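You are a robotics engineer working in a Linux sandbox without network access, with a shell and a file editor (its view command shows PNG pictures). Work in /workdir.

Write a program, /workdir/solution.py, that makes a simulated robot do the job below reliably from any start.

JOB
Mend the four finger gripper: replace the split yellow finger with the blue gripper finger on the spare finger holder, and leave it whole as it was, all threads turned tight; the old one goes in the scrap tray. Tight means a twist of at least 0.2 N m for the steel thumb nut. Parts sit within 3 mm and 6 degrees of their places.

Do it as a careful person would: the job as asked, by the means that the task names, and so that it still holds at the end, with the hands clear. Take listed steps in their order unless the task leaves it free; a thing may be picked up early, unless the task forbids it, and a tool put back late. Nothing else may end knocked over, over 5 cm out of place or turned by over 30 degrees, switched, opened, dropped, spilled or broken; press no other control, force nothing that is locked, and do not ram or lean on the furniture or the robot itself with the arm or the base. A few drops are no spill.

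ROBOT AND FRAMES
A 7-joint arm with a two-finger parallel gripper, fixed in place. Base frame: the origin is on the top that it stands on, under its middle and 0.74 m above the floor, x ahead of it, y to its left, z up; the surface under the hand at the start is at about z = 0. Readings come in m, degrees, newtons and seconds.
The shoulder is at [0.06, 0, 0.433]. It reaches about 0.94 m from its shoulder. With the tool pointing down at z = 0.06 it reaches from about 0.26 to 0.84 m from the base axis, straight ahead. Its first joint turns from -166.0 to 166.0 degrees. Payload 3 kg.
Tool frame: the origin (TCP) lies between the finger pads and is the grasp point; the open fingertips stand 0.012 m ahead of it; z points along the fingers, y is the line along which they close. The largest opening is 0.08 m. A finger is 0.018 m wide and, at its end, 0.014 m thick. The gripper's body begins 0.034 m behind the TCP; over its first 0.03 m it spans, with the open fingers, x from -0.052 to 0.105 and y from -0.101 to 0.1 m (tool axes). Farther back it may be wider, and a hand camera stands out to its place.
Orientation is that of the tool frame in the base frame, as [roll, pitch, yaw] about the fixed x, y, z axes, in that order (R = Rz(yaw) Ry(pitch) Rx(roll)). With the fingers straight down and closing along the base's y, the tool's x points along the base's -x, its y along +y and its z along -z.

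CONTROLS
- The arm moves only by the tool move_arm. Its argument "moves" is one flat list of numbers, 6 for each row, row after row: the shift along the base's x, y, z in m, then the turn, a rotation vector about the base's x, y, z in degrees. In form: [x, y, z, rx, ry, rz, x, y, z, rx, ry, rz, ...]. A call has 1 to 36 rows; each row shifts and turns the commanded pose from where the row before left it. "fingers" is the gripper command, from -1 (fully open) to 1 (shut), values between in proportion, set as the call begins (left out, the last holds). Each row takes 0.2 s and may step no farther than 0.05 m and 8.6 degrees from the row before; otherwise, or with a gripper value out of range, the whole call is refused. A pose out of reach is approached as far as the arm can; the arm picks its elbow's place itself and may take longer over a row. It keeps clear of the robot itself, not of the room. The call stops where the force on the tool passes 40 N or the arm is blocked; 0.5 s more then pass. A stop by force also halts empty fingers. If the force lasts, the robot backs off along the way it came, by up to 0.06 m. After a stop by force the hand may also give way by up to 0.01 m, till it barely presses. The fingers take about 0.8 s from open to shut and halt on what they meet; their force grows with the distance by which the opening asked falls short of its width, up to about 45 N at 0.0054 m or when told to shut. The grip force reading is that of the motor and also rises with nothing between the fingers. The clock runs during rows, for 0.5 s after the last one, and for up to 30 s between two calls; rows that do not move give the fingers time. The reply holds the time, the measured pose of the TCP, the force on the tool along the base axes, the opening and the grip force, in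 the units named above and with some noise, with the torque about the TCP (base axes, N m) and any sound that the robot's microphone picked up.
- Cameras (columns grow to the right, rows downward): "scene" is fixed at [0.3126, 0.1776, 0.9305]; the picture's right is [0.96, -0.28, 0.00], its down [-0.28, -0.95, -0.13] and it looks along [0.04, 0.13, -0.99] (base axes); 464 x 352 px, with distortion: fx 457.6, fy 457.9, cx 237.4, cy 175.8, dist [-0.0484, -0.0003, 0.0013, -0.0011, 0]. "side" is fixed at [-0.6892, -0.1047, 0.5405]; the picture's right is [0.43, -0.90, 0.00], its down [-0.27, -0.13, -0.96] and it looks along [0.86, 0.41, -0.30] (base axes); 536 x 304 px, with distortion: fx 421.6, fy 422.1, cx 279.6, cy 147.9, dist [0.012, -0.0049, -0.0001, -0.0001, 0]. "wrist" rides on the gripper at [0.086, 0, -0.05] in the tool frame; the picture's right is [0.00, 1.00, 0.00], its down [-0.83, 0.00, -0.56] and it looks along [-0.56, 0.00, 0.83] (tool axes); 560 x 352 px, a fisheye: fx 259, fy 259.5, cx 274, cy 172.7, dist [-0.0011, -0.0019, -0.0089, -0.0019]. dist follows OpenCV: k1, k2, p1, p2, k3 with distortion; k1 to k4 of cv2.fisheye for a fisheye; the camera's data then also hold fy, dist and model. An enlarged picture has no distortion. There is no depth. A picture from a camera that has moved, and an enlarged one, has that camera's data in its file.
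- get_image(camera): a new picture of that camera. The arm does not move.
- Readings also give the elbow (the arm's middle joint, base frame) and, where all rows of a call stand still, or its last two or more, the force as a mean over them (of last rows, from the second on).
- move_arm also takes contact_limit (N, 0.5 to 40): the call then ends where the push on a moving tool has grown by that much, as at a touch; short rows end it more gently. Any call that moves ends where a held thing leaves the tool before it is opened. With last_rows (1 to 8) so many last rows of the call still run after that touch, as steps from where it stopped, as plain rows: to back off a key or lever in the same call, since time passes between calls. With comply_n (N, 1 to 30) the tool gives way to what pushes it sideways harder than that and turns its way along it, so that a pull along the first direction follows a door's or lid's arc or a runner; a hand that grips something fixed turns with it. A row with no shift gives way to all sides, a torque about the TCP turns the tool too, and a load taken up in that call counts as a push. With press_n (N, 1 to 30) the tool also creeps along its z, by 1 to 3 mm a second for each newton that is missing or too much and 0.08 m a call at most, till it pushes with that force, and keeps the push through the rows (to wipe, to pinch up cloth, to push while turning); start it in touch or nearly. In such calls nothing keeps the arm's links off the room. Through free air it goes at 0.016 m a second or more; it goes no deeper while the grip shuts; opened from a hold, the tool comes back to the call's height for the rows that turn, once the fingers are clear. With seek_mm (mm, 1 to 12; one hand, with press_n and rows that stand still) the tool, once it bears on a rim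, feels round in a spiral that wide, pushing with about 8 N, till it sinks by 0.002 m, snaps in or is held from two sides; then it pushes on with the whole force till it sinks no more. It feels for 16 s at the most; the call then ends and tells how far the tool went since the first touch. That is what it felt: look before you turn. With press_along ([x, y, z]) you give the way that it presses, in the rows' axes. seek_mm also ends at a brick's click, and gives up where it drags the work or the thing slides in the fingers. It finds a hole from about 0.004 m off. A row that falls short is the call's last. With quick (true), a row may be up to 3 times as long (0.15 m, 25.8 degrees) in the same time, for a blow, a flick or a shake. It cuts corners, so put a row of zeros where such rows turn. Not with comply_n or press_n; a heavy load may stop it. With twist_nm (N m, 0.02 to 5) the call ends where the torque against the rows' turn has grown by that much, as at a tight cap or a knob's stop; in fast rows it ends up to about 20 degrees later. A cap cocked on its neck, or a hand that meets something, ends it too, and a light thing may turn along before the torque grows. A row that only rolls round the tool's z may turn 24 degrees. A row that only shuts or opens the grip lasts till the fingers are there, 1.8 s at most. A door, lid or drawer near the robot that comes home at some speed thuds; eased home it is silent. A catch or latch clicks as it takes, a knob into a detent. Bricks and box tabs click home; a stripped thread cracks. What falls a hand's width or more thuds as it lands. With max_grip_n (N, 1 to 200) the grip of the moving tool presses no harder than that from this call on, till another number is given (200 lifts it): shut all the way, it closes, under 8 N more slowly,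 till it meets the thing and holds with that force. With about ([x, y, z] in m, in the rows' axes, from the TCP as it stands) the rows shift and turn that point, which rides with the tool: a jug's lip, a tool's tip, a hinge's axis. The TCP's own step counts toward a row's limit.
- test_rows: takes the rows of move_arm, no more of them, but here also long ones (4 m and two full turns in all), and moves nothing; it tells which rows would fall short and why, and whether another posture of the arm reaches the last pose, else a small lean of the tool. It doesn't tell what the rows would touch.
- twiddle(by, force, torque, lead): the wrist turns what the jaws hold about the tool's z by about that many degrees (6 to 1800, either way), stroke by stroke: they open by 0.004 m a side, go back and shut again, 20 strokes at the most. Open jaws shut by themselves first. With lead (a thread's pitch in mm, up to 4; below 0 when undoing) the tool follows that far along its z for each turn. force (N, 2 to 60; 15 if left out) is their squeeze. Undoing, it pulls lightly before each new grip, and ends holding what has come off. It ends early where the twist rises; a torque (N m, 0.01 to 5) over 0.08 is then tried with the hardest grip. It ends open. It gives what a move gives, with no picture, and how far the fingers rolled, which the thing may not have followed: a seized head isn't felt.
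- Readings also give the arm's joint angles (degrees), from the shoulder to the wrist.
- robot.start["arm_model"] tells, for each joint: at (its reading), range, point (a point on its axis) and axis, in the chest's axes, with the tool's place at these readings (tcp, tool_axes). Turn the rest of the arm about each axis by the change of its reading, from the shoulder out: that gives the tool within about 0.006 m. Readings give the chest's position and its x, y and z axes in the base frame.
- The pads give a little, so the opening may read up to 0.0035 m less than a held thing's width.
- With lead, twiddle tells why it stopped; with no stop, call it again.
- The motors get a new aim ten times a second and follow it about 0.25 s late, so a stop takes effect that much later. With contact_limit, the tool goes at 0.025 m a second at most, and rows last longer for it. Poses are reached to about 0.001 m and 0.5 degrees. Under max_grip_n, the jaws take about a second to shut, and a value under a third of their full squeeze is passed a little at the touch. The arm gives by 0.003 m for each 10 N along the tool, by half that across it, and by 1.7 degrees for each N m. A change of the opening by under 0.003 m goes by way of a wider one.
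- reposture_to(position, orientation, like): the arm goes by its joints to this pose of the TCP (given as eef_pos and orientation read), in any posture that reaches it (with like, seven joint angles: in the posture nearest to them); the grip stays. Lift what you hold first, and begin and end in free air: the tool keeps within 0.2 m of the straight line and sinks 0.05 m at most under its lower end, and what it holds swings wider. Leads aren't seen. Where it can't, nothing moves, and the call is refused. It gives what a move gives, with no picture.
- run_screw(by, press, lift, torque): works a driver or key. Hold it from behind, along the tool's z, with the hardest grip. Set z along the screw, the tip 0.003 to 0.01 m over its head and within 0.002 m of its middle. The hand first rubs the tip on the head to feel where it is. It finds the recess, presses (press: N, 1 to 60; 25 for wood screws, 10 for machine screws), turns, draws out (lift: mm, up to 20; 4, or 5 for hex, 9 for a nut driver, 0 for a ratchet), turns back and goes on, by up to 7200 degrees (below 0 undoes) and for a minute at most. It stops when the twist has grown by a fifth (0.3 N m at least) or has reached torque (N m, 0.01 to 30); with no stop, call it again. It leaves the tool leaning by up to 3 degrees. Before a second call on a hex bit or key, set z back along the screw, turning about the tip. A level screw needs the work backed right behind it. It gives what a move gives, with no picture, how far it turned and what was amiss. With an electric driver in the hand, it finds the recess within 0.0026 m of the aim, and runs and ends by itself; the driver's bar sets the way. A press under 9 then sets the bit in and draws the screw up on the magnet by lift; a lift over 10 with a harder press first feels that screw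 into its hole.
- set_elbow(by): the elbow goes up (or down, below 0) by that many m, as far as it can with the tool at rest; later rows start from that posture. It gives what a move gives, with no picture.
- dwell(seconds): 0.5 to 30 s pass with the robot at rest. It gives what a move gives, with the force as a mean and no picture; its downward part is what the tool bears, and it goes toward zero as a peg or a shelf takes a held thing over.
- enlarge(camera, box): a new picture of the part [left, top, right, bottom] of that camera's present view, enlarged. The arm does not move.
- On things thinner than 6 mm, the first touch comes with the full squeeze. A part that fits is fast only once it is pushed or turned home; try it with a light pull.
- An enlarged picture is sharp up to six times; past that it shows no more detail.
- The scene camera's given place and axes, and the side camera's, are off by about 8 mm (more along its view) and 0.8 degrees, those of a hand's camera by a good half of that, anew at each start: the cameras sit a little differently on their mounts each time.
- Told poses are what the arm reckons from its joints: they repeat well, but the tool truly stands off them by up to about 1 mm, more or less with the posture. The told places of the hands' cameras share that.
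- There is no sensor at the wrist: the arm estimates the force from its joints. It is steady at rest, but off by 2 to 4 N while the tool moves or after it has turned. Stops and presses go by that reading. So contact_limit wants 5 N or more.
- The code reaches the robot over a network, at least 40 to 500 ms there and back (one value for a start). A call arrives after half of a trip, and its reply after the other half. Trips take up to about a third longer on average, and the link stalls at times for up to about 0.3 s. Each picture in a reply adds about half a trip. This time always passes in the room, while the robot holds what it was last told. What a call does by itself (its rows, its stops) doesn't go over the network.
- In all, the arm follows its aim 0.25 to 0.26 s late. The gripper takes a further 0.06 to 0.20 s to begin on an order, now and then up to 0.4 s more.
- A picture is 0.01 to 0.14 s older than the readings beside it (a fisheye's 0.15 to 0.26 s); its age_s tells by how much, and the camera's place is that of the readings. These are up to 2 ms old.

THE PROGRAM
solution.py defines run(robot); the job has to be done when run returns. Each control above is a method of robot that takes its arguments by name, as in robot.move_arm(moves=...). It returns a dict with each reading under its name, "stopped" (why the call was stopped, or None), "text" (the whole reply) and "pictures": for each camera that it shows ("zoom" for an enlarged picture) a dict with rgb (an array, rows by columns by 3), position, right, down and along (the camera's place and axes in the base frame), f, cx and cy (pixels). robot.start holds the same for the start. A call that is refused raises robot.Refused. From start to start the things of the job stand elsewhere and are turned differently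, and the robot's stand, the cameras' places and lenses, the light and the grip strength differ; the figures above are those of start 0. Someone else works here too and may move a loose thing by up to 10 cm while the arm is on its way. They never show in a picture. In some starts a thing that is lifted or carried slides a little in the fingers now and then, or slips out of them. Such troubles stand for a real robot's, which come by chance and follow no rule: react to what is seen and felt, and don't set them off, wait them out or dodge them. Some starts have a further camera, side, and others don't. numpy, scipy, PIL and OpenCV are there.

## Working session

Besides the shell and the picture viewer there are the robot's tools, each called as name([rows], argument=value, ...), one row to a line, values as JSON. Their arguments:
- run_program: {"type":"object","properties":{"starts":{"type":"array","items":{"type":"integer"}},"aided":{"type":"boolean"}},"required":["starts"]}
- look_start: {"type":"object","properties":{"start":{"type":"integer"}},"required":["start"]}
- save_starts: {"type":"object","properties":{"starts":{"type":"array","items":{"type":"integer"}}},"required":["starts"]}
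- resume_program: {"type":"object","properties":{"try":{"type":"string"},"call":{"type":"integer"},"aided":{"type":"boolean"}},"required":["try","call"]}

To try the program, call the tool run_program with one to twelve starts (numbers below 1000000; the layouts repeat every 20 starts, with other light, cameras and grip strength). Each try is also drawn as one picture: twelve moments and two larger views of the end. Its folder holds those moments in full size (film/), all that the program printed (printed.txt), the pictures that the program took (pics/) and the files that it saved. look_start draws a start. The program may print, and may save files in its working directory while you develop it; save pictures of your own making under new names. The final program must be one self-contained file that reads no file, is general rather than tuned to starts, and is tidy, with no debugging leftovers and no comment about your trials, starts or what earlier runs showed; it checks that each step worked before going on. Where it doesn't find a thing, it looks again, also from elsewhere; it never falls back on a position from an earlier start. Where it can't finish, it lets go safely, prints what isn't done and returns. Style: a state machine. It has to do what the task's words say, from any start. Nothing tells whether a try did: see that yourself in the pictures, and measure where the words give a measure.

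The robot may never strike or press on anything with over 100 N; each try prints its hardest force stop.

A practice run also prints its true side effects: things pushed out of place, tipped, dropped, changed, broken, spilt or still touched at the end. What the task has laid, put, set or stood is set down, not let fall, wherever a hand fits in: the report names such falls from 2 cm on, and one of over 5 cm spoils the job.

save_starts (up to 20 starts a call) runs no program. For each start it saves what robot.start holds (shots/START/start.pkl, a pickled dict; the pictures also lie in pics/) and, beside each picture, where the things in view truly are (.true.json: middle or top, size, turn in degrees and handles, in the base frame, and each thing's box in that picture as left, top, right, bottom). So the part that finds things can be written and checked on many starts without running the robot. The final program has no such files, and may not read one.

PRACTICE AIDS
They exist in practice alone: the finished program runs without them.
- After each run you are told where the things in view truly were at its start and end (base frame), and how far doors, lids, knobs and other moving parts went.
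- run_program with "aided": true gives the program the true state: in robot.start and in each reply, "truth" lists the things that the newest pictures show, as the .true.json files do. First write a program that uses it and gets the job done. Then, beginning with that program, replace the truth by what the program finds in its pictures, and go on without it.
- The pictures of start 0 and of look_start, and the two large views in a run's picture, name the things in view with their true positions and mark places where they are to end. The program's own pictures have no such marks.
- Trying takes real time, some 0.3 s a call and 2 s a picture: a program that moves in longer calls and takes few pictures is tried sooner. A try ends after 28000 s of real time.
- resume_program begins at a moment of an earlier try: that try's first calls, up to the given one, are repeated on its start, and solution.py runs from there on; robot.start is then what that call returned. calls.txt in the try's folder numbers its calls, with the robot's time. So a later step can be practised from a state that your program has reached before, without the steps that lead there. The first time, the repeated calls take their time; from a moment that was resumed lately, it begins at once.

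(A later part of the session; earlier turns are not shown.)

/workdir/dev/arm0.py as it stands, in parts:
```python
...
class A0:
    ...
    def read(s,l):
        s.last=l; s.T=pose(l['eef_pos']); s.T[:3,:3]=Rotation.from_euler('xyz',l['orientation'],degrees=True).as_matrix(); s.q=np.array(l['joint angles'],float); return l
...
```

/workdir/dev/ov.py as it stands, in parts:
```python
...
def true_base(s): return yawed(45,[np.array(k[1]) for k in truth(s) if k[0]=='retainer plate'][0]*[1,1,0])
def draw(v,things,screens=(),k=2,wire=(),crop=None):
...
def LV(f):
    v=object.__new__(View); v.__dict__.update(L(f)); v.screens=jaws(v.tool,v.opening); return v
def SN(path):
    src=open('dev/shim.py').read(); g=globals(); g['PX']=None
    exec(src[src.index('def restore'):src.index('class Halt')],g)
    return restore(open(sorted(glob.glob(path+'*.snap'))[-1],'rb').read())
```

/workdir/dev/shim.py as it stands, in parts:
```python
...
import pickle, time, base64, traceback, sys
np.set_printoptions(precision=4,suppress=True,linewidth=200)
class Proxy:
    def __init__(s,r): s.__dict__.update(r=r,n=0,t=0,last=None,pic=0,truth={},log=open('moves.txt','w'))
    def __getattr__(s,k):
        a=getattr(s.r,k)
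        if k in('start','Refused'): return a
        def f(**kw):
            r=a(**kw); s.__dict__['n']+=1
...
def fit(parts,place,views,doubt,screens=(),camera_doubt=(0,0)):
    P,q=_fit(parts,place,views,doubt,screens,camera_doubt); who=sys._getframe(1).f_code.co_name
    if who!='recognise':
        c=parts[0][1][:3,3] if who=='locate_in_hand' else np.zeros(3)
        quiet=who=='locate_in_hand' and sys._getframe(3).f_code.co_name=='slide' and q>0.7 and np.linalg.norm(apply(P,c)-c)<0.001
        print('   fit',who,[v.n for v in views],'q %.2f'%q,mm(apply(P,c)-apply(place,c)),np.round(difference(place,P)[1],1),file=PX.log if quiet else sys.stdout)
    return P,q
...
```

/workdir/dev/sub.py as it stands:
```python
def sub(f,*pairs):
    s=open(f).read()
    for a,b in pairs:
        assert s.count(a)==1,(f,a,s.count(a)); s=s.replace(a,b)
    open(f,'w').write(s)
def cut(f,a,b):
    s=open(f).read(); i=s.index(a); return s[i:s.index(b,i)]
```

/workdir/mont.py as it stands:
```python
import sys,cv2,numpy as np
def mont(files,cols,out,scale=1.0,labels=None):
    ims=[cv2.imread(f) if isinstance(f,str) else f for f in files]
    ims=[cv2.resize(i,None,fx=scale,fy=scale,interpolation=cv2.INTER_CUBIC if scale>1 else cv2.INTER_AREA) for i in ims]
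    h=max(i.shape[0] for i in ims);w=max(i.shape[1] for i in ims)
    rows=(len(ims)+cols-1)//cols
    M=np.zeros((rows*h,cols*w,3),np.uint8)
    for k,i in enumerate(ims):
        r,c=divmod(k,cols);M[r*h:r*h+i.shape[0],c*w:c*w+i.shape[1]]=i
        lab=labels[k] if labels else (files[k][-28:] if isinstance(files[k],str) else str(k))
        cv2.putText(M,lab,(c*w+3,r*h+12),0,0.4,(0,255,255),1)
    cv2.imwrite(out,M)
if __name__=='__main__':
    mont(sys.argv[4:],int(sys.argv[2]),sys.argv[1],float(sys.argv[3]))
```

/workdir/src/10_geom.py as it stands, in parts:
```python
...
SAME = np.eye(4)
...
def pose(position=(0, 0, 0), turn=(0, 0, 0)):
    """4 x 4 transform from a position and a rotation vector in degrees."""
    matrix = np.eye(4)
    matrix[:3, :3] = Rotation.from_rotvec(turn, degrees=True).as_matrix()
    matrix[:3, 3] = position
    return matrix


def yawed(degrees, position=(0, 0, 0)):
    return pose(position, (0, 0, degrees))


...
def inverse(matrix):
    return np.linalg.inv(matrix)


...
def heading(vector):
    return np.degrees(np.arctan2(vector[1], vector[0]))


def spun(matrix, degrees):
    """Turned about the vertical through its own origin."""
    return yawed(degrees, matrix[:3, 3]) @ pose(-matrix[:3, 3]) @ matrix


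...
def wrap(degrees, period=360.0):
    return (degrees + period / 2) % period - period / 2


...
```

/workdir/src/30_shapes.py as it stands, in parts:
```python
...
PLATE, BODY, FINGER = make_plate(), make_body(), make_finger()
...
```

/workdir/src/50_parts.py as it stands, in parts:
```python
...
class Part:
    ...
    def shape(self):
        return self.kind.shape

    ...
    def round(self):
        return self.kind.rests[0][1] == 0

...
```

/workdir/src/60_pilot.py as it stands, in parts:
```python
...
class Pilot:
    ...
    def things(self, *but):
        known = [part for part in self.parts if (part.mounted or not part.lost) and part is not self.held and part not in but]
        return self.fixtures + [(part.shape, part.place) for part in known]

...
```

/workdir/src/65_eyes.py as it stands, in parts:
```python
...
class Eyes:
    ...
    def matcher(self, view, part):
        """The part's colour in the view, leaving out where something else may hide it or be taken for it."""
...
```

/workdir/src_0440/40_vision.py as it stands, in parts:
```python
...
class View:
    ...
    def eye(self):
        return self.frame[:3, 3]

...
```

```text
   fit confirm [675] q 0.87 [-0.7  0.2  0. ] [ 0.   0.  -0.1]
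   fit confirm [678] q 0.92 [-0.2 -0.1  0. ] [ 0.   0.  -0.3]
[680 t1266 cpu45] lift near thumb nut 
[683 t1270 cpu45] carry near thumb nut 
[684 t1275 cpu45] insert near thumb nut -> [287.7 309.1  97.2] yaw 44.1 tilt 0.0
   fit locate_in_hand [686] q 0.88 [ 0.4 -0.3 -0.8] [-0.   0.3  0.1]
   fit seat_offset [686] q 0.90 [ 0.3 -0.2  0.6] [0. 0. 0.]
   touch 692 at [287.4 309.1 114.2] for 110.5 insert
[692 t1286 cpu46] tighten near thumb nut 
-0.45 -0.45 -0.45 -0.45 S0.45 S0.45 S0.45 [803 t1566 cpu47] release near thumb nut 
   fit confirm [808] q 0.91 [ 0.  -0.1  0.5] [0. 0. 0.]
[808 t1572 cpu47] reach far thumb nut 
   fit confirm [813] q 0.96 [0.  0.1 0. ] [-0.  -0.   0.1]
   fit confirm [816] q 0.90 [ 0.4 -0.5  0. ] [ 0.   0.  -0.1]
[818 t1591 cpu49] lift far thumb nut 
[821 t1595 cpu49] carry far thumb nut 
[822 t1601 cpu49] insert far thumb nut -> [384.5 404.6  97.2] yaw 22.1 tilt 0.0
   fit locate_in_hand [824] q 0.94 [ 0.7  0.8 -0.7] [-0.3  0.2 -0.1]
   fit seat_offset [824] q 0.89 [0.  1.2 0.1] [ 0.  0. -0.]
   touch 832 at [384.8 406.  114.6] for 110.6 insert
[832 t1615 cpu49] tighten far thumb nut 
-0.45 -0.45 S0.45 -0.45 S0.45 -0.45 -0.45 S0.43 [946 t1900 cpu50] release far thumb nut 
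   fit confirm [951] q 0.94 [-0.4  0.8  1. ] [-0.1 -0.   0. ]
[951 t1906 cpu50] inspect  
   fit confirm [954, 957] q 0.93 [-0.  -0.1  0. ] [-0.1  0.3 -0.1]
   fit confirm [954, 957] q 0.90 [-0.1 -0.  -0. ] [-0.2 -0.3 -0. ]
   fit confirm [954, 957] q 0.93 [-0.1  0.4 -0. ] [-0.2 -0.  -0.1]
   fit confirm [954, 957] q 0.91 [-0.1  0.1  0. ] [ 0.1 -0.   0.4]
   fit confirm [954, 957] q 0.88 [ 0.6 -0.7 -0.3] [ 0.4 -0.  -0.5]
   fit confirm [960] q 0.95 [0.6 0.1 0. ] [-0.   0.   0.2]
   fit confirm [961] q 0.79 [ 0.4 -0.1  0. ] [-0.  -0.   0.7]
[961 t1925 cpu51] finish  
Done: the spare finger is in, both nuts are tight and the split finger is in the scrap tray.

start 210: the program ran to its end; ended at 1935 s after 1144 calls; force stops 0; side effects: none; picture: runs/047_start210/film.png
truly, at the start (base frame, m): blue gripper finger middle [0.332, 0.318, 0.115], turned 135.0 degrees; blue gripper finger middle [0.077, 0.275, 0.049], turned -93.0 degrees; blue gripper finger middle [0.368, 0.283, 0.115], turned -45.0 degrees; blue gripper finger middle [0.339, 0.255, 0.115], turned -45.0 degrees; retainer plate middle [0.336, 0.286, 0.076], turned -135.0 degrees; red spacer middle [0.384, 0.334, 0.085], turned -135.0 degrees; red spacer middle [0.288, 0.238, 0.085], turned -135.0 degrees; steel thumb nut middle [0.384, 0.334, 0.097], turned -135.0 degrees; steel thumb nut middle [0.288, 0.238, 0.097], turned -135.0 degrees; split yellow finger middle [0.304, 0.29, 0.115], turned 135.0 degrees; mend scrap top [0.477, 0.361, 0.004], turned 147.0 degrees; scrap tray middle [0.477, 0.361, 0.015], turned 147.0 degrees; gripper leaflet middle [0.522, 0.127, 0.133], turned -135.0 degrees
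truly, at the end (base frame, m): blue gripper finger middle [0.333, 0.318, 0.115], turned 135.0 degrees; blue gripper finger middle [0.304, 0.289, 0.115], turned 134.0 degrees; blue gripper finger middle [0.368, 0.283, 0.115], turned -45.0 degrees; blue gripper finger middle [0.339, 0.254, 0.115], turned -45.0 degrees; retainer plate middle [0.337, 0.286, 0.076], turned -135.0 degrees; red spacer middle [0.288, 0.238, 0.085], turned -136.0 degrees; steel thumb nut middle [0.384, 0.334, 0.097], turned -176.0 degrees; steel thumb nut middle [0.288, 0.238, 0.097], turned -130.0 degrees; split yellow finger middle [0.48, 0.361, 0.053], turned 136.0 degrees; mend scrap top [0.477, 0.361, 0.004], turned 147.0 degrees; scrap tray middle [0.477, 0.361, 0.015], turned 147.0 degrees; gripper leaflet middle [0.522, 0.127, 0.133], turned -135.0 degrees; stock carton middle [0.76, 0.286, 0.035], turned -138.0 degrees; stock carton middle [0.804, 0.33, 0.025], turned -133.0 degrees
 thumb nut [814, 818] [319.5  44.7   7.5] 0.00 False
   recognise near thumb nut [824, 827] [248.4 176.6   7.5] 1.66 [250.1 176.8   7.6] yaw 0.5 tilt 0.1
[827 t1319 cpu76] reach near thumb nut 
   swing [ 38. -30.  28. 165. -24.  72. -24.] True
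   swing [  -9.  -33.   37.  160. -131.  -23.  -51.] True
   swing [  -8.   -1.   35.  167. -123.    1.  -52.] True
   fit confirm [847] q 0.90 [ 0.7 -1.1  0. ] [0.  0.  0.2]
   fit confirm [850] q 0.85 [-0.6 -0.2  0. ] [0.  0.  0.2]
[852 t1354 cpu81] lift near thumb nut 
[855 t1358 cpu81] carry near thumb nut 
[856 t1362 cpu82] insert near thumb nut -> [288.  238.1  97.7] yaw 23.7 tilt 0.0
   fit locate_in_hand [858] q 0.92 [ 0.5 -0.1 -0.8] [-0.   0.3 -0.1]
   fit seat_offset [858] q 0.90 [0.3 0.2 0.4] [0. 0. 0.]
   touch 866 at [287.8 237.8 115.6] for 112.6 slide
   touch 867 at [287.8 237.8 115.6] for 109.6 insert
[867 t1376 cpu82] tighten near thumb nut 
-0.45 -0.45 -0.45 S0.45 S0.45 S0.45 [975 t1614 cpu83] release near thumb nut 
   fit confirm [980] q 0.94 [ 0.3 -0.2  0.2] [ 0.  0. -0.]
[980 t1620 cpu84] reach far thumb nut 
   swing [  -4.  -23.   31.  164. -100.  -25. -119.] True
   swing [ 35.  36.  14.  81. -12.  76.   1.] True
   swing [41. 49.  4. 80. -3. 65.  1.] True
   fit confirm [998] q 0.82 [0.2 0.1 0. ] [0.  0.  0.4]
   fit confirm [1001] q 0.83 [0.6 0.3 0. ] [-0. -0. -0.]
[1003 t1649 cpu87] lift far thumb nut 
[1006 t1653 cpu87] carry far thumb nut 
[1007 t1658 cpu87] insert far thumb nut -> [384.1 334.5  97.7] yaw 45.0 tilt 0.0
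   fit locate_in_hand [1009] q 0.88 [ 0.8  0.7 -1.1] [-0.6  0.2 -0.3]
   fit seat_offset [1009] q 0.93 [0.3 0.6 0.7] [ 0.  0. -0.]
   touch 1017 at [384.8 334.9 115.6] for 110.7 insert
[1017 t1670 cpu87] tighten far thumb nut 
-0.45 -0.45 -0.45 S0.45 -0.45 S0.45 S0.45 [1128 t1914 cpu88] release far thumb nut 
   fit confirm [1133] q 0.95 [0.1 0.2 0.3] [-0.1 -0.  -0. ]
[1133 t1919 cpu88] inspect  
   fit confirm [1136, 1139] q 0.76 [-0.1  0.   0. ] [-0.2 -0.   0.3]
   fit confirm [1136, 1139] q 0.75 [ 0.2  0.2 -0.1] [-0.5  0.2 -0.5]
   fit confirm [1136, 1139] q 0.90 [-0.  0. -0.] [ 0.2 -0.  -0.4]
   fit confirm [1136, 1139] q 0.93 [ 0.4  0.  -0.1] [-0.1 -0.   0.3]
   fit confirm [1136, 1139] q 0.88 [ 0.4 -0.1 -0.4] [ 0.1  0.3 -0.5]
   fit confirm [1142] q 0.94 [-0.4  0.3  0. ] [-0.  -0.   0.1]
   fit confirm [1143] q 0.78 [-0.  0.  0.] [ 0.  -0.   1.1]
[1143 t1933 cpu89] finish  
Done: the spare finger is in, both nuts are tight and the split finger is in the scrap tray.

start 212: the program ran to its end; ended at 2160 s after 1158 calls; force stops 0; side effects: none; picture: runs/047_start212/film.png
truly, at the start (base frame, m): blue gripper finger middle [0.332, 0.247, 0.115], turned 135.0 degrees; blue gripper finger middle [0.29, 0.069, 0.049], turned -118.0 degrees; blue gripper finger middle [0.368, 0.212, 0.115], turned -45.0 degrees; blue gripper finger middle [0.339, 0.184, 0.115], turned -45.0 degrees; retainer plate middle [0.336, 0.216, 0.076], turned -135.0 degrees; red spacer middle [0.384, 0.264, 0.085], turned -135.0 degrees; red spacer middle [0.288, 0.168, 0.085], turned -135.0 degrees; steel thumb nut middle [0.384, 0.264, 0.097], turned -135.0 degrees; steel thumb nut middle [0.288, 0.168, 0.097], turned -135.0 degrees; split yellow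 finger middle [0.304, 0.219, 0.115], turned 135.0 degrees; mend scrap top [0.555, 0.407, 0.004], turned -135.0 degrees
truly, at the end (base frame, m): blue gripper finger middle [0.332, 0.247, 0.115], turned 135.0 degrees; blue gripper finger middle [0.304, 0.219, 0.115], turned 135.0 degrees; blue gripper finger middle [0.368, 0.212, 0.115], turned -45.0 degrees; blue gripper finger middle [0.34, 0.184, 0.115], turned -45.0 degrees; retainer plate middle [0.337, 0.215, 0.076], turned -135.0 degrees; red spacer middle [0.384, 0.263, 0.085], turned -93.0 degrees; red spacer middle [0.288, 0.167, 0.085], turned -156.0 degrees; steel thumb nut middle [0.384, 0.264, 0.097], turned 163.0 degrees; steel thumb nut middle [0.288, 0.168, 0.097], turned -129.0 degrees; split yellow finger middle [0.554, 0.405, 0.053], turned 135.0 degrees; mend scrap top [0.555, 0.407, 0.004], turned -135.0 degrees; scrap tray middle [0.555, 0.407, 0.015], turned -135.0 degrees; stock carton middle [0.76, 0.216, 0.035], turned -138.0 degrees; stock carton middle [0.804, 0.26, 0.025], turned -133.0 degrees; gripper leaflet middle [0.513, 0.058, 0.133], turned -140.0 degrees; stock carton middle [0.848, 0.303, 0.03], turned -135.0 degrees
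.  -56.   12. -120.] True
   swing [ -16.   26.   39.  138.  -67.   16. -121.] True
   fit confirm [845] q 0.73 [-1.2 -0.7  0. ] [-0.  -0.  -0.1]
   fit confirm [848] q 0.77 [-0.6  0.2  0. ] [0.  0.  0.2]
[850 t1477 cpu67] lift near thumb nut 
[853 t1482 cpu67] carry near thumb nut 
   swing [ -11.  -16.   42.  153.  -53.   10. -123.] True
   swing [ -17.  -30.   46.  156. -133.  -11.  -74.] True
   swing [ -32.    6.   50.  161. -134.   -3.  -74.] True
[868 t1503 cpu67] insert near thumb nut -> [287.7 167.6  97.9] yaw 97.1 tilt 0.0
   fit locate_in_hand [870] q 0.88 [ 0.8  0.5 -0.8] [-0.1  0.3 -0. ]
   fit seat_offset [870] q 0.92 [-0.2 -1.   0.6] [ 0.  0. -0.]
   touch 878 at [286.8 166.8 115.3] for 110.7 insert
[878 t1516 cpu68] tighten near thumb nut 
-0.45 -0.45 [974 t1754 cpu68] release near thumb nut 
   fit confirm [979] q 0.93 [-0.2 -0.8  1. ] [ 0. -0.  0.]
[979 t1760 cpu69] reach near thumb nut 
   fit confirm [984] q 0.88 [ 0.6 -0.2  0.5] [-0.  0. -0.]
[986 t1772 cpu70] tighten near thumb nut 
-0.45 S0.45 -0.45 S0.45 S0.43 [1001 t1810 cpu70] release near thumb nut 
   fit confirm [1006] q 0.91 [ 0.4 -0.4  1.2] [ 0.  0. -0.]
[1006 t1816 cpu70] reach far thumb nut 
   fit confirm [1012] q 0.75 [0.1 0.3 0. ] [-0.  -0.  -0.1]
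   fit confirm [1015] q 0.78 [0.3 0.2 0. ] [-0.  -0.  -0.3]
[1017 t1838 cpu71] lift far thumb nut 
[1020 t1842 cpu71] carry far thumb nut 
[1021 t1846 cpu72] insert far thumb nut -> [383.4 264.2  97.9] yaw 22.7 tilt 0.0
   fit locate_in_hand [1023] q 0.81 [ 1.3  0.6 -1. ] [-0.   0.6  0. ]
   fit seat_offset [1023] q 0.78 [0.7 0.4 0.3] [0. 0. 0.]
   touch 1029 at [385.1 265.2 119.5] for 116.5 slide
   touch 1034 at [384.7 264.7 115.1] for 111.0 insert
[1034 t1864 cpu72] tighten far thumb nut 
-0.45 -0.45 -0.45 S0.45 S0.45 S0.45 [1142 t2132 cpu73] release far thumb nut 
   fit confirm [1147] q 0.89 [0.  0.2 0.7] [-0.  0.  0.]
[1147 t2138 cpu73] inspect  
   fit confirm [1150, 1153] q 0.76 [-0.4  0.2 -0. ] [-0.3 -0.   0.2]
   fit confirm [1150, 1153] q 0.85 [ 0.1  0.2 -0. ] [-0.5 -0.1  0.6]
   fit confirm [1150, 1153] q 0.95 [-0.1  0.1 -0.1] [-0.4  0.   0.4]
   fit confirm [1150, 1153] q 0.90 [0.2 0.  0.1] [0.1 0.4 0.4]
   fit confirm [1150, 1153] q 0.86 [-0.1 -0.  -1.6] [-0.3 -1.1 -0.4]
   fit confirm [1156] q 0.93 [ 1.8 -0.7  0. ] [-0.  -0.   0.1]
   fit confirm [1157] q 0.63 [ 0.6 -0.2  0. ] [-0.   0.   0.8]
[1157 t2157 cpu74] finish  
Done: the spare finger is in, both nuts are tight and the split finger is in the scrap tray.

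start 218: the program ran to its end; ended at 513 s after 250 calls; force stops 0; side effects: none; picture: runs/047_start218/film.png
truly, at the start (base frame, m): blue gripper finger middle [0.332, 0.318, 0.115], turned 135.0 degrees; blue gripper finger middle [0.296, 0.415, 0.049], turned 74.0 degrees; blue gripper finger middle [0.368, 0.283, 0.115], turned -45.0 degrees; blue gripper finger middle [0.339, 0.255, 0.115], turned -45.0 degrees; retainer plate middle [0.336, 0.286, 0.076], turned -135.0 degrees; red spacer middle [0.384, 0.334, 0.085], turned -135.0 degrees; red spacer middle [0.288, 0.238, 0.085], turned -135.0 degrees; steel thumb nut middle [0.384, 0.334, 0.097], turned -135.0 degrees; steel thumb nut middle [0.288, 0.238, 0.097], turned -135.0 degrees; split yellow finger middle [0.304, 0.29, 0.115], turned 135.0 degrees; mend scrap top [0.555, 0.477, 0.004], turned -135.0 degrees; gripper leaflet middle [0.498, 0.156, 0.133], turned -137.0 degrees; scrap tray middle [0.555, 0.477, 0.015], turned -135.0 degrees
truly, at the end (base frame, m): blue gripper finger middle [0.332, 0.318, 0.115], turned 135.0 degrees; blue gripper finger middle [0.296, 0.415, 0.049], turned 74.0 degrees; blue gripper finger middle [0.368, 0.283, 0.115], turned -45.0 degrees; blue gripper finger middle [0.339, 0.255, 0.115], turned -45.0 degrees; retainer plate middle [0.336, 0.286, 0.076], turned -135.0 degrees; red spacer middle [0.383, 0.335, 0.086], turned -134.0 degrees; red spacer middle [0.288, 0.238, 0.085], turned -135.0 degrees; steel thumb nut middle [0.462, 0.385, 0.008], turned -113.0 degrees; steel thumb nut middle [0.288, 0.238, 0.097], turned -135.0 degrees; split yellow finger middle [0.304, 0.29, 0.115], turned 135.0 degrees; mend scrap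 top [0.555, 0.477, 0.004], turned -135.0 degrees; gripper leaflet middle [0.498, 0.156, 0.133], turned -137.0 degrees; stock carton middle [0.76, 0.286, 0.035], turned -138.0 degrees; scrap tray middle [0.555, 0.477, 0.015], turned -135.0 degrees
[0 t0 cpu0] survey  
   fit calibrate [18, 21, 24, 27] q 0.77 [ 4.5  2.1 -0.8] [ 0.   0.  -0.1]
   fit calibrate [18, 21, 24, 27] q 0.77 [ 0.  0. -0.] [ 0.  0. -0.]
[27 t48 cpu3] search  
   recognise scrap tray [30, 34] [549.4 470.6  15. ] 1.70 [556.5 478.1  -1.3] yaw 44.6 tilt 1.3
[34 t71 cpu5] search  
   recognise spare blue finger [37, 40] [289.9 408.9  49. ] 1.34 [292.1 414.4  -0.4] yaw 163.9 tilt 0.9
[40 t84 cpu9] reach far thumb nut 
   fit confirm [45] q 0.96 [-0.2  0.6  0.2] [-0.   0.1 -0. ]
[47 t100 cpu11] loosen far thumb nut 
[148 t330 cpu12] lift far thumb nut 
[151 t334 cpu12] carry far thumb nut 
[154 t338 cpu12] set_down far thumb nut -> [461.2 381.1   6.6] yaw 44.3 tilt 0.0
   fit locate_in_hand [155] q 0.97 [ 0.6 -1.7  1.1] [ 0.3  0.3 -0. ]
   touch 159 at [461.5 381.7  17.8] for 11.5 set_down
[159 t346 cpu13] release far thumb nut 
   fit confirm [164] q 0.75 [ 0.1 -0.2  0. ] [ 0.  -0.  -0.2]
[164 t352 cpu16] reach near thumb nut 
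   fit confirm [170] q 0.17 [ 0.2 -0.1  0.2] [-0. -0. -0.]
[170 t370 cpu18] search  
   recognise near thumb nut [177, 180] [284.5 235.6  96.6] 1.38 [286.9 237.1  89.5] yaw -1.1 tilt 2.6
[180 t395 cpu24] reach near spacer 
   swing [  79.  -38.  -39.  161.  -41.   56. -125.] True
   swing [ -11.  -29.   60.  162.  -30.    4. -157.] True
   swing [ -26.    6.   64.  167.  -31.   11. -157.] True
   fit confirm [198] q 0.00 [0. 0. 0.] [0. 0. 0.]
[198 t422 cpu27] search  
   swing [  -8.  -19.   53.  165.  -25.   -9. -160.] True
   swing [ 47. -21.  -0. 148.   0.  78.   1.] True
   swing [ 47. -21.  -0. 148.   0.  78.   1.] True
   recognise near spacer [218, 221] [284.5 235.6  84.1] 0.00 False
   recognise near spacer [228, 231] [284.5 235.6  84.1] 0.22 [255.5 238.3  10.1] yaw 135.0 tilt 90.0
The near spacer is nowhere to be found.
[249 t511 cpu31] give_up near spacer 
Not done: split yellow finger, spare blue finger, near spacer, near thumb nut, far thumb nut

start 219: the program ran to its end; ended at 1058 s after 642 calls; force stops 0; side effects: none; picture: runs/047_start219/film.png
truly, at the start (base frame, m): blue gripper finger middle [0.368, 0.354, 0.115], turned 135.0 degrees; blue gripper finger middle [0.306, 0.153, 0.049], turned -153.0 degrees; blue gripper finger middle [0.403, 0.318, 0.115], turned -45.0 degrees; blue gripper finger middle [0.375, 0.29, 0.115], turned -45.0 degrees; retainer plate middle [0.371, 0.322, 0.076], turned -135.0 degrees; red spacer middle [0.419, 0.37, 0.085], turned -135.0 degrees; red spacer middle [0.323, 0.274, 0.085], turned -135.0 degrees; steel thumb nut middle [0.419, 0.37, 0.097], turned -135.0 degrees; steel thumb nut middle [0.323, 0.274, 0.097], turned -135.0 degrees; split yellow finger middle [0.339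, 0.325, 0.115], turned 135.0 degrees; mend scrap top [0.489, 0.436, 0.004], turned -39.0 degrees; gripper leaflet middle [0.526, 0.158, 0.133], turned -130.0 degrees; spare finger holder middle [0.131, 0.223, 0.007], turned -135.0 degrees; scrap tray middle [0.489, 0.436, 0.015], turned -39.0 degrees
truly, at the end (base frame, m): blue gripper finger middle [0.368, 0.354, 0.115], turned 135.0 degrees; blue gripper finger middle [0.339, 0.325, 0.115], turned 135.0 degrees; blue gripper finger middle [0.403, 0.318, 0.115], turned -45.0 degrees; blue gripper finger middle [0.375, 0.29, 0.115], turned -45.0 degrees; retainer plate middle [0.371, 0.321, 0.076], turned -136.0 degrees; red spacer middle [0.42, 0.369, 0.085], turned -160.0 degrees; red spacer middle [0.385, 0.195, 0.005], turned -22.0 degrees; steel thumb nut middle [0.385, 0.533, 0.008], turned -115.0 degrees; steel thumb nut middle [0.259, 0.208, 0.008], turned 173.0 degrees; split yellow finger middle [0.49, 0.434, 0.053], turned 136.0 degrees; mend scrap top [0.489, 0.436, 0.004], turned -39.0 degrees; scrap tray middle [0.489, 0.436, 0.015], turned -39.0 degrees; gripper leaflet middle [0.532, 0.154, 0.133], turned -129.0 degrees; spare finger holder middle [0.131, 0.223, 0.007], turned -135.0 degrees
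firm [508] q 0.80 [0.3 0.5 0. ] [-0.  -0.   0.1]
[510 t905 cpu45] lift retainer plate 
[513 t909 cpu45] carry retainer plate 
[514 t914 cpu45] insert retainer plate -> [371.2 321.8  75.6] yaw 45.3 tilt 0.0
   fit locate_in_hand [516] q 0.89 [-0.6 -0.6  4.4] [ 0.3 -4.4 -0.4]
   touch 579 at [416.6 367.6  86.1] for 84.6 slide
   touch 582 at [416.6 367.5  86.1] for 80.1 insert
[582 t978 cpu48] release retainer plate 
   fit confirm [587] q 0.90 [-0.2 -0.1  0.1] [ 0.1  0.1 -0. ]
[587 t984 cpu48] reach far spacer 
   fit confirm [592] q 1.00 [-0.1  0.4  0. ] [-0. -0.  0.]
   fit confirm [595] q 0.94 [ 0.1 -0.3  0. ] [ 0.  0. -0.]
[597 t999 cpu49] lift far spacer 
[600 t1003 cpu49] carry far spacer 
[601 t1008 cpu50] insert far spacer -> [419.  370.1  84.6] yaw 22.7 tilt 0.0
   fit locate_in_hand [603] q 0.84 [ 0.3  0.5 -0.3] [-0.3 -0.8 -0.2]
   fit seat_offset [603] q 0.94 [0.  0.1 0. ] [ 0.   0.  -0.3]
   touch 614 at [419.2 369.9  95.1] for 93.6 slide
   touch 615 at [419.3 370.   95. ] for 89.1 insert
[615 t1025 cpu50] release far spacer 
   fit confirm [620] q 1.00 [ 0.5 -0.4  1.4] [-0.  0. -0.]
[620 t1030 cpu50] reach near spacer 
reach: the arm has no way to get there
[620 t1030 cpu50] recover near spacer 
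[622 t1035 cpu50] reach near spacer 
reach: the arm has no way to get there
[622 t1035 cpu51] recover near spacer 
[624 t1038 cpu51] reach near spacer 
reach: the arm has no way to get there
[624 t1038 cpu51] recover near spacer 
[626 t1040 cpu51] reach near spacer 
reach: the arm has no way to get there
[626 t1040 cpu51] recover near spacer 
[628 t1042 cpu51] reach near spacer 
reach: the arm has no way to get there
[628 t1042 cpu52] recover near spacer 
[630 t1044 cpu52] reach near spacer 
reach: the arm has no way to get there
[630 t1044 cpu52] recover near spacer 
[632 t1047 cpu52] reach near spacer 
reach: the arm has no way to get there
[632 t1047 cpu52] recover near spacer 
[634 t1049 cpu52] reach near spacer 
reach: the arm has no way to get there
[634 t1049 cpu53] recover near spacer 
[636 t1051 cpu53] reach near spacer 
reach: the arm has no way to get there
[636 t1051 cpu53] recover near spacer 
[638 t1054 cpu53] reach near spacer 
reach: the arm has no way to get there
[638 t1054 cpu53] recover near spacer 
[640 t1056 cpu53] reach near spacer 
reach: the arm has no way to get there
[640 t1056 cpu54] recover near spacer 
[642 t1058 cpu54] reach near spacer 
reach: the arm has no way to get there
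[642 t1058 cpu54] recover near spacer 
halted
```

```bash
cd /workdir; cat > /tmp/e2.py <<'EOF'
exec(open('dev/sub.py').read())
sub('dev/shim.py',("np.set_printoptions(precision=4,suppress=True,linewidth=200)\n","""np.set_printoptions(precision=4,suppress=True,linewidth=200)
import builtins
LOG=open('log.txt','w')
def print(*a,file=None,**k):
    k['flush']=True; builtins.print(*a,file=file if file and file is not sys.stdout else LOG,**k)
    if file is None and sys._getframe(1).f_code.co_name in('run','finish','give_up','search'): builtins.print(*a)
"""))
EOF
python3 /tmp/e2.py
cat > t55.py <<'EOF'
exec(open('dev/ov.py').read())
ims=[]
def case(d,snap,n,name):
    j=SN(d+snap); p=next(p for p in j.parts if p.name==name); v=LV(d+'v%04d.pkl'%n); j.arm.tool=v.tool
    doubt=(0.0005, 0.0005, 0.003, 0.3, 0.3, 0) if p.mounted else (0.003,0.003,0,0,0,4)
    P,q=fit([(p.shape,SAME)],p.place,[v],doubt,j.pilot.things(p)); m=j.eyes.matcher(v,p); print(n,q,m(P),v.tool[:3,3])
    ims.append(draw(v,[(p.shape,P)],j.pilot.things(p),k=1))
    im=np.zeros(v.rgb.shape,np.uint8); im[m.colour]=(200,200,200); im[~m.judged]=(120,0,0); ims.append(im)
case('runs/047_start200/','s0584_reach',589,'retainer plate')
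case('runs/047_start200/','s0584_reach',592,'retainer plate')
case('runs/047_start218/','s0164_reach',170,'near thumb nut')
for d,n in (('runs/047_start200/',632),('runs/047_start200/',635),('runs/047_start218/',177),('runs/047_start218/',180),('runs/047_start218/',37),('runs/047_start218/',40)): ims.append(LV(d+'v%04d.pkl'%n).rgb[...,::-1])
ims=[cv2.resize(i,None,fx=0.7,fy=0.7) for i in ims]
H=max(i.shape[0] for i in ims); W=max(i.shape[1] for i in ims); ims=[cv2.copyMakeBorder(i,0,H-i.shape[0],0,W-i.shape[1],0) for i in ims]
while len(ims)%4: ims.append(ims[0]*0)
cv2.imwrite('v/a.png',np.vstack([np.hstack(ims[i:i+4]) for i in range(0,len(ims),4)]))
EOF
python3 t55.py; cat src/45_finding.py
```

```text
589 0.6354515050167224 0.33983888011359586 [0.2512 0.4743 0.1322]
592 0.49429657794676807 0.2599276857983628 [0.2524 0.4746 0.0473]
170 0.17307692307692307 0.23301108000761672 [0.2849 0.2355 0.1569]


# ---------------------------------------------------------------- finding things by colour

def greenish_shade(view):
    """A first guess at the table's shade in this view."""
    shades = view.shades.reshape(-1, 2)
    return np.median(shades[np.argsort(shades[:, 0] + 0.3 * shades[:, 1])[:len(shades) // 4]], 0)


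def colours(view, table):
    """Masks of the colours in the view, told by how they differ from the table's shade."""
    red, blue = np.moveaxis(view.shades - table, -1, 0)
    green, light = np.hypot(red, blue) < 0.08, view.rgb[..., 1]
    masks = {"table": green & (light > 0.35 * np.percentile(np.r_[light[green], 0], 85)), "blue": (blue - red > 0.2) & (blue > 0.12),
             "red": (red > 0.6) & (red + 2 * blue > 0), "yellow": (red > 0.25) & (red - blue > 0.62) & (red + 2 * blue <= 0)}
    return {**masks, "plain": ~np.any(list(masks.values()), 0)}


def highlights(view, width):
    """Mask of the patches, narrower than `width` pixels, that are lighter than what is around them."""
    grey = cv2.GaussianBlur(view.rgb.mean(2).astype(np.float32), (0, 0), 0.8)
    return grey > 1.3 * cv2.morphologyEx(grey, cv2.MORPH_OPEN, np.ones((int(width) | 1,) * 2, np.uint8)) + 8


def blobs(mask, least):
    """Middles and areas of the mask's patches, the largest first."""
    _, _, stats, middles = cv2.connectedComponentsWithStats(mask.astype(np.uint8))
    areas = stats[1:, cv2.CC_STAT_AREA]
    return [(middles[1 + i], areas[i]) for i in np.argsort(-areas) if areas[i] >= least]


def slot_pose(slot):
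    return yawed(90 * np.sign(slot[1]), (*slot, POCKET_Z))


def find_gripper(view):
    """Score (up to 1), rough pose and split finger's slot for the best match of the whole gripper in the view."""
    masks = {name: cv2.GaussianBlur(mask.astype(np.float32), (0, 0), 1.0) for name, mask in colours(view, greenish_shade(view)).items()}
    stem = np.array([(x, y, z) for x, y in circle(0.005, count=3) for z in np.linspace(0.025, 0.09, 5)])
    tabs = level(np.array(list(product((-0.095, -0.085, -0.05, 0.05, 0.085, 0.095), (-0.011, 0.011)))), 0.08)
    around = level(np.array([*product((-0.095, 0.095), (-0.045, 0.045)), (-0.125, 0), (0.125, 0)]), 0.08)
    random, best = np.random.default_rng(0), (0.0, None, None)
    for (pixel, _), split in product(blobs(masks["yellow"] > 0.5, 8)[:12], [slot for slot in SLOTS if slot[1] > 0]):
        samples = [(apply(slot_pose(slot), stem), "yellow" if slot == split else "blue") for slot in SLOTS]
        samples += [(tabs, "plain"), (around, "table")]
        tries = np.c_[random.normal(view.spot(pixel, 0.125)[:2], 0.012, (1500, 2)), random.uniform(-np.pi, np.pi, 1500)]
        for spread in (0.004, 0.002, 0.001, 0):
            cos, sin, shares = np.cos(tries[:, 2:]), np.sin(tries[:, 2:]), []
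            for points, colour in samples:
                x, y, z = (points - (*split, 0)).T
                placed = np.stack([tries[:, :1] + cos * x - sin * y, tries[:, 1:2] + sin * x + cos * y, z + 0 * cos], -1)
                pixels = view.project(placed)
                shares.append((sample(masks[colour], pixels) * view.shows(pixels)).mean(1))
            score = np.mean(np.sqrt(shares), 0) ** 2
            x, y, yaw = tries[np.argmax(score)]
            tries = np.repeat(tries[np.argsort(-score)[:20]], 25, 0) + random.normal(size=(500, 3)) * spread * (1, 1, 25)
        if score.max() > best[0]:
            best = (score.max(), yawed(np.degrees(yaw), (x, y, 0)) @ pose((-split[0], -split[1], 0)), split)
    return best


def coloured(shape, place):
    """What shows the thing's own colour. Of a steel nut that is only the top: its flanks mirror the table."""
    if shape is NUT:
        place = raised(np.diag([1, 1, 0, 1]) @ place, apply(place, shape.vertices)[:, 2].max() - 0.001)
    return [(shape, place)]


class Match:
    """Tells how well a shape's outline fits the patch of its colour in a view; `skip` masks what can't be judged."""

    def __init__(self, view, shape, colour, skip):
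        self.view, self.shape, self.colour, self.judged = view, shape, colour, ~skip

    def __call__(self, place):
        inside = self.view.paint([(self.shape, place)])
        rim = grown(inside, max(2, 0.004 * self.view.scale(place[:3, 3]))) & ~inside & self.judged
        if self.shape is NUT:
            inside = self.view.paint(coloured(self.shape, place))
        seen = inside & self.judged
        if seen.sum() < max(6, 0.15 * inside.sum()):
            return 0.24
        return self.colour[seen].mean() - self.colour[rim].sum() / (rim.sum() + 1)


def climb(score, place, stride, swing):
    """Shifts and spins the place for as long as its score grows."""
    best = score(place)
    for size in (1.0, 1.0, 0.5, 0.5, 0.25):
        for step in [*np.eye(3), *-np.eye(3)] if swing else [*np.eye(3)[:2], *-np.eye(3)[:2]]:
            trial = pose((*(size * stride * step[:2]), 0)) @ spun(place, size * swing * step[2])
            if (value := score(trial)) > best:
                best, place = value, trial
    return best, place


class TableMap:
    """Where bare table has been seen around the gripper, in the gripper's frame."""

    CELL, HALF = 0.005, 120

    def __init__(self, base):
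        self.base = base
        steps = np.arange(-self.HALF, self.HALF + 1) * self.CELL
        self.points = apply(base, np.dstack([*np.meshgrid(steps, steps), np.zeros((len(steps),) * 2)]))
        self.votes = np.zeros(self.points.shape[:2])

    def add(self, view, table):
        pixels = view.project(self.points)
        self.votes += sample(table.astype(np.float32), pixels) * view.shows(pixels)

    def block(self, point):
        self.votes[np.linalg.norm(self.points[..., :2] - point[:2], axis=2) < 0.025] = -3

    def bare(self):
        bare = ndimage.binary_opening(ndimage.binary_closing(self.votes > 0.8), iterations=2)
        patches = ndimage.label(bare)[0]
        near = patches[self.HALF - 30:self.HALF + 30, self.HALF - 30:self.HALF + 30]
        return patches == np.bincount(near[near > 0], minlength=2).argmax()

    def top(self, view):
        """Mask of the table's top in the view, with the small things on it but without its very edge."""
        beyond = ndimage.distance_transform_edt(~np.pad(self.bare(), 20)) > 16
        inner = (ndimage.distance_transform_edt(~beyond) > 19)[20:-20, 20:-20].astype(np.uint8)
        outlines = cv2.findContours(inner, cv2.RETR_EXTERNAL, cv2.CHAIN_APPROX_NONE)[0]
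        outlines = [view.project(self.points[cells[:, 0, 1], cells[:, 0, 0]]).astype(np.int32) for cells in outlines]
        return cv2.fillPoly(np.zeros(view.size[::-1], np.uint8), outlines, 1) > 0

    def room(self, points):
        """Distance from each point to the nearest place not known as bare table."""
        distance = ndimage.distance_transform_edt(np.pad(self.bare()[1:-1, 1:-1], 1)) * self.CELL
        cells = np.clip(np.rint(apply(inverse(self.base), points)[..., :2] / self.CELL).astype(int) + self.HALF, 0, 2 * self.HALF)
        return distance[cells[..., 1], cells[..., 0]]

    def leaflet(self):
        """Pose of the leaflet's foot: the straight border of the table on that long side of the gripper where it is nearer."""
        bare, columns, borders = self.bare(), np.arange(self.HALF - 36, self.HALF + 37), []
        for side in (-1, 1):
            strip = bare[self.HALF::side, columns]
            depth = (len(strip) - np.argmax(strip[::-1], 0)) * self.CELL * strip.any(0)
            x = (columns - self.HALF) * self.CELL
            lines = np.array(list(product(np.arange(-0.3, 0.3, 0.01), np.arange(0.07, 0.6, 0.003))))
            slope, middle = lines[np.argmax(np.exp(-((lines[:, :1] * x + lines[:, 1:] - depth) / 0.006) ** 2).sum(1))]
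            borders.append((middle, yawed(np.degrees(np.arctan(side * slope)) + 90 * (side + 1), (0, side * middle, 0))))
        return self.base @ min(borders, key=HEAD)[1]
```

View /workdir/v/a.png

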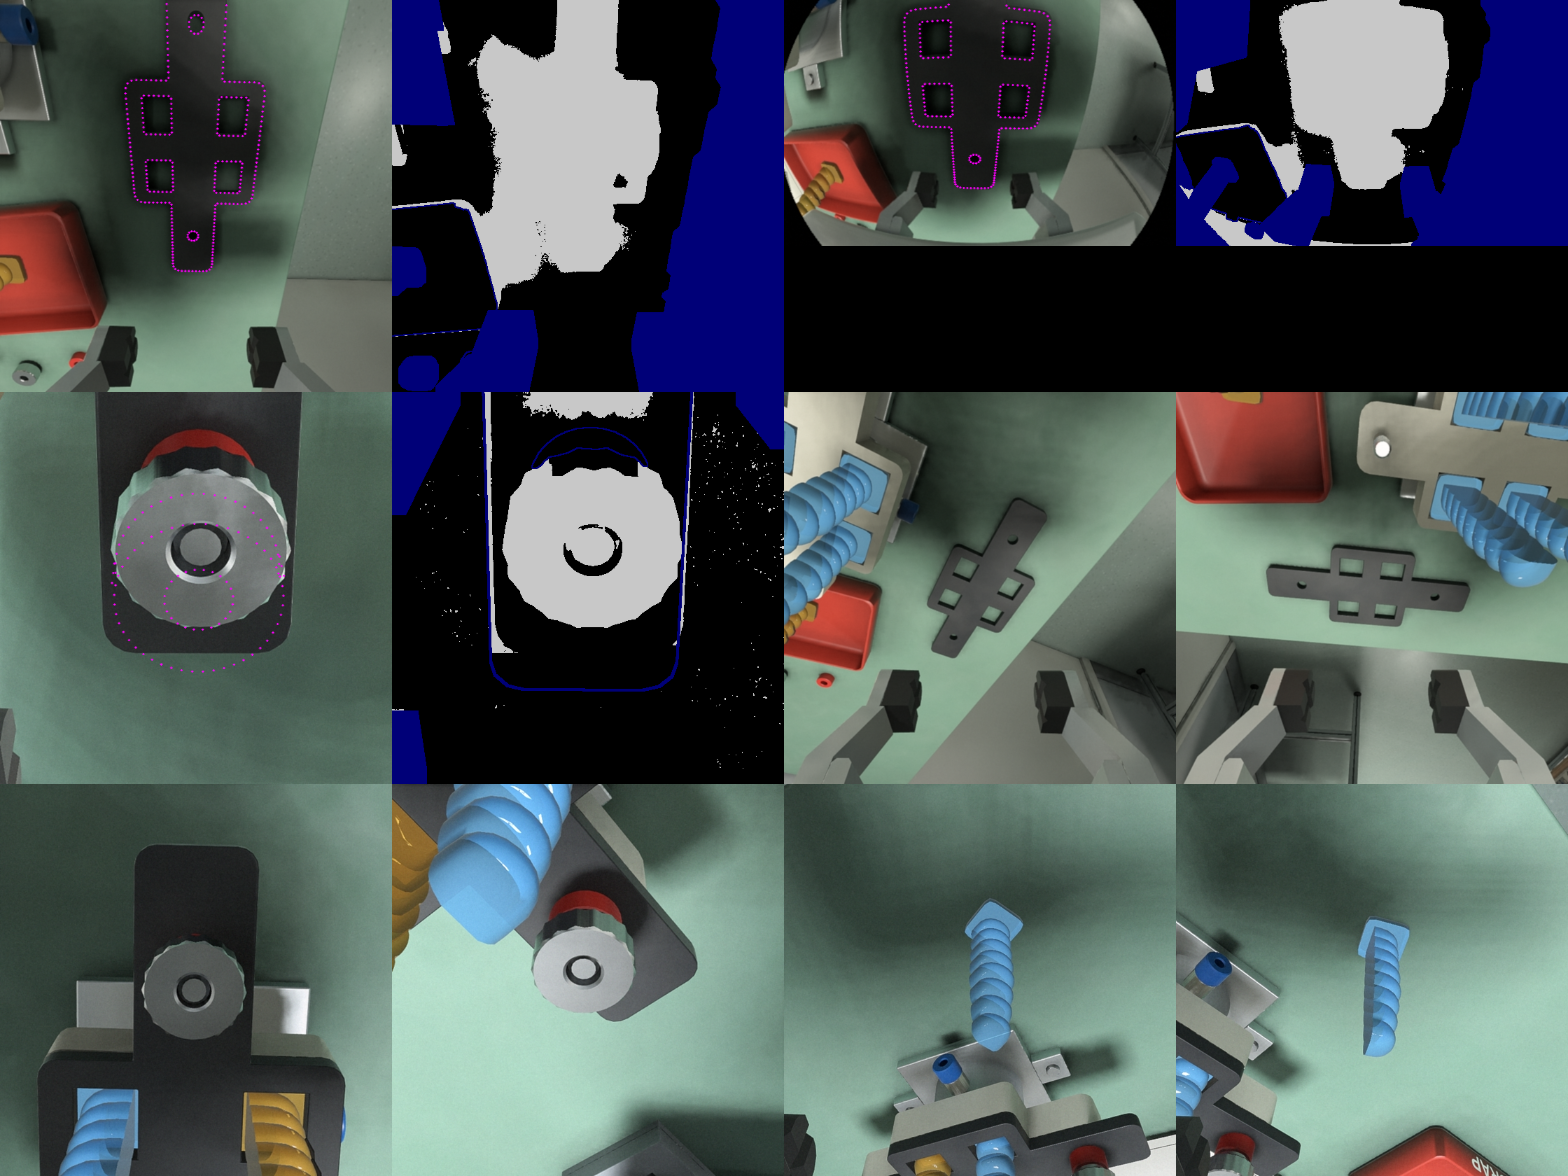

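```bash
cd /workdir; cat > t57.py <<'EOF'
exec(open('dev/ov.py').read())
import os
for d in sorted(glob.glob('runs/047_start*'))+sorted(glob.glob('runs/042_start*')):
    s=int(d.split('start')[1]); f=sorted(glob.glob(d+'/s*_choose.snap'))[0]; j=SN(f[:-5]); B=true_base(s)
    vs=sorted(glob.glob(d+'/v*.pkl')); n=int(os.path.basename(f)[1:5]); cal=[LV(x) for x in vs if int(os.path.basename(x)[1:5])<=n][-4:]
    nominal=inverse(cal[0].tool)@cal[0].frame
    dm=inverse(nominal)@j.arm.mount
    print(s,'base err',((j.eyes.base-B)[:3,3]*1000).round(1),'mount',(dm[:3,3]*1000).round(1),np.degrees(Rotation.from_matrix(dm[:3,:3]).as_rotvec()).round(2),'yaws',[int(heading(v.tool[:3,0])) for v in cal],'leans',[int(np.degrees(np.arcsin(v.tool[2,0]))) for v in cal], [l.split(']')[1][:7] for l in open(d+'/printed.txt') if 'calibrate' in l][-1])
EOF
python3 t57.py
```

```text
200 base err [0.6 0.5 0.9] mount [ -0.7  -0.2 -19.4] [ 0.28  0.44 -0.83] yaws [-127, -57, -58, -127] leans [34, 0, 19, 5]  q 0.87
201 base err [-0.3 -0.2  0.2] mount [ 0.8  0.2 -6.2] [0.33 0.49 0.34] yaws [-148, 141, 141, -148] leans [35, 0, 19, 5]  q 0.88
202 base err [-0.3  0.7 -0.1] mount [-3.  -0.9  1. ] [ 0.15  0.18 -0.43] yaws [-150, -150, -150, 139] leans [34, 0, 20, 4]  q 0.89
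203 base err [-0.3 -0.6  0.3] mount [ 0.5  4.3 -3.3] [ 0.   -0.17 -0.27] yaws [-147, -42, -42, 27] leans [35, 0, 19, 5]  q 0.83
205 base err [-0.5 -0.4  0. ] mount [-6.5 -0.2  6.7] [-0.55  0.21  0.28] yaws [-130, -131, -131, 48] leans [35, 0, 19, 5]  q 0.86
206 base err [-0.4 -0.5 -0.8] mount [ 2.9 -1.5  7.6] [-0.13 -0.04  0.21] yaws [-140, -140, -140, 39] leans [34, 0, 20, 5]  q 0.87
207 base err [-0.3 -0.9 -0.9] mount [-0.  -2.1  6.8] [0.33 0.05 0.03] yaws [-149, -149, -149, 139] leans [34, 0, 20, 4]  q 0.88
209 base err [ 0.1 -0.2 -0.3] mount [-0.3 -3.3 -6.2] [-0.25  0.53  0.53] yaws [-135, -135, -136, 44] leans [34, 0, 19, 5]  q 0.88
210 base err [0.1 0.3 0.2] mount [-2.3 -5.5 -1.5] [-0.17 -0.12 -0.28] yaws [-139, -139, -139, 40] leans [35, 0, 20, 4]  q 0.88
212 base err [-0.4 -0.1  0.4] mount [ 5.  -5.4  0.2] [ 0.02  0.42 -0.64] yaws [-149, 141, 141, -148] leans [35, 0, 19, 5]  q 0.85
218 base err [-3.  -2.7 -0.9] mount [-3.8 -1.2  5.9] [-0.4   0.07  0.1 ] yaws [-139, -139, -139, 40] leans [34, 0, 20, 5]  q 0.77
219 base err [ 0.2 -0.2 -0.4] mount [3.1 2.5 1.9] [-0.14 -0.05 -0.61] yaws [-142, -143, -143, -38] leans [34, 0, 20, 5]  q 0.90
104 base err [ 0.  -0.1 -0.3] mount [-0.5 -5.7 -1.2] [-0.11 -0.24 -0.11] yaws [-147, -42, -42, 27] leans [34, 0, 19, 5]  q 0.87
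111 base err [-0.3 -0.5 -0.1] mount [-4.6 -1.6 -9. ] [-0.33  0.12 -0.22] yaws [-146, -41, -40, -146] leans [34, 0, 20, 4]  q 0.87
113 base err [-0.1  0.1 -0.2] mount [ 1.5 -4.1 -8. ] [ 0.24  0.15 -0.49] yaws [-141, -141, -141, -35] leans [35, 0, 20, 5]  q 0.87
```

```bash
cd /workdir; nproc; cat > t58.py <<'EOF'
exec(open('dev/ov.py').read())
import os
from multiprocessing import Pool
def old(group,base,views):
    for doubt, camera_doubt in (((0.008, 0.008, 0.002, 0, 0, 4), (0.005, 0.8)), ((0.002, 0.002, 0.001, 0, 0, 1), (0.002, 0.4))):
        base, support = fit(group, base, views, doubt, camera_doubt=camera_doubt)
    return base,support
def new(group,base,views):
    rows,sides,turns=[np.diag([0.05,0.05,3,0.1,0.1,0.05])],[np.zeros(6)],[]
    for view in views:
        seen,support=max((fit(group,pose(view.frame[:3,2]*d)@base,[view],(0.012,0.012,0.01,0,0,4)) for d in (-0.01,0.01)),key=lambda r:r[1])
        rows.append(support**2*np.hstack([np.eye(3),-view.frame[:3,:3]])); sides.append(support**2*(seen-base)[:3,3]); turns.append(wrap(heading(seen[:3,0])-heading(base[:3,0])))
    shift=np.linalg.lstsq(np.vstack(rows),np.concatenate(sides))[0]
    base=pose(shift[:3])@spun(base,np.median(turns))
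    for view in views: view.frame=view.frame@pose(shift[3:])
    for doubt, camera_doubt in (((0.002, 0.002, 0.001, 0, 0, 1), (0.003, 0.8)), ((0.001, 0.001, 0.001, 0, 0, 0.5), (0.001, 0.3))):
        base, support = fit(group, base, views, doubt, camera_doubt=camera_doubt)
    return base,support
def one(a):
    d,seed=a
    s=int(d.split('start')[1]); f=sorted(glob.glob(d+'/s*_choose.snap'))[0]; j=SN(f[:-5]); B=true_base(s)
    vs=sorted(glob.glob(d+'/v*.pkl')); n=int(os.path.basename(f)[1:5]); files=[x for x in vs if int(os.path.basename(x)[1:5])<=n][-4:]
    group=[(BODY,SAME)]+[(p.shape,inverse(j.eyes.base)@p.seat) for p in j.parts if not p.lost]
    rg=np.random.default_rng(seed+s*100); err=pose(rg.normal(size=3)*(0.004,0.004,0.009),rg.normal(size=3)*0.45); b0=pose((*rg.normal(size=2)*0.005,0))@spun(B,rg.normal()*1.5)
    if abs(wrap(heading(j.eyes.base[:3,0])-45))>90: b0=b0@yawed(180)
    out=[]
    for f_ in (old,new):
        views=[LV(x) for x in files]
        for v in views: v.frame=(v.tool@j.arm.mount if s!=218 else v.frame)@err
        t=time.time(); b,q=f_(group,b0,views); per=[fit(group,b,[v],(1e-5,)*3+(0,0,0))[1] for v in views]
        out.append((np.linalg.norm((b-B)[:3,3])*1000,q,min(per),time.time()-t))
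    return s,out
if __name__=='__main__':
    R=Pool(4).map(one,[(d,k) for d in sorted(glob.glob('runs/047_start*'))+sorted(glob.glob('runs/042_start*')) for k in range(5)])
    for i,n in enumerate(('old','new')):
        A=np.array([o[i] for s,o in R]); good=A[:,0]<1.8
        print(n,'bad',(~good).sum(),'of',len(A),'good: min q %.2f min per %.2f'%(A[good,1].min(),A[good,2].min()),'t',A[:,3].mean().round(1),[(s,np.round(o[i][:3],2).tolist()) for s,o in R if o[i][0]>=1.8])
EOF
OMP_NUM_THREADS=1 OPENBLAS_NUM_THREADS=1 python3 t58.py
```

```text
2
old bad 12 of 75 good: min q 0.82 min per 0.79 t 4.6 [(201, [7.96, 0.68, 0.39]), (203, [7.67, 0.36, 0.2]), (205, [9.47, 0.71, 0.33]), (205, [8.66, 0.71, 0.35]), (205, [14.96, 0.31, 0.12]), (206, [2.68, 0.52, 0.43]), (206, [3.48, 0.77, 0.48]), (207, [6.59, 0.74, 0.39]), (210, [8.67, 0.71, 0.21]), (218, [14.55, 0.7, 0.18]), (219, [5.17, 0.76, 0.42]), (113, [12.26, 0.71, 0.32])]
new bad 3 of 75 good: min q 0.82 min per 0.79 t 7.3 [(205, [4.17, 0.41, 0.24]), (218, [9.01, 0.72, 0.21]), (113, [8.56, 0.69, 0.22])]
```

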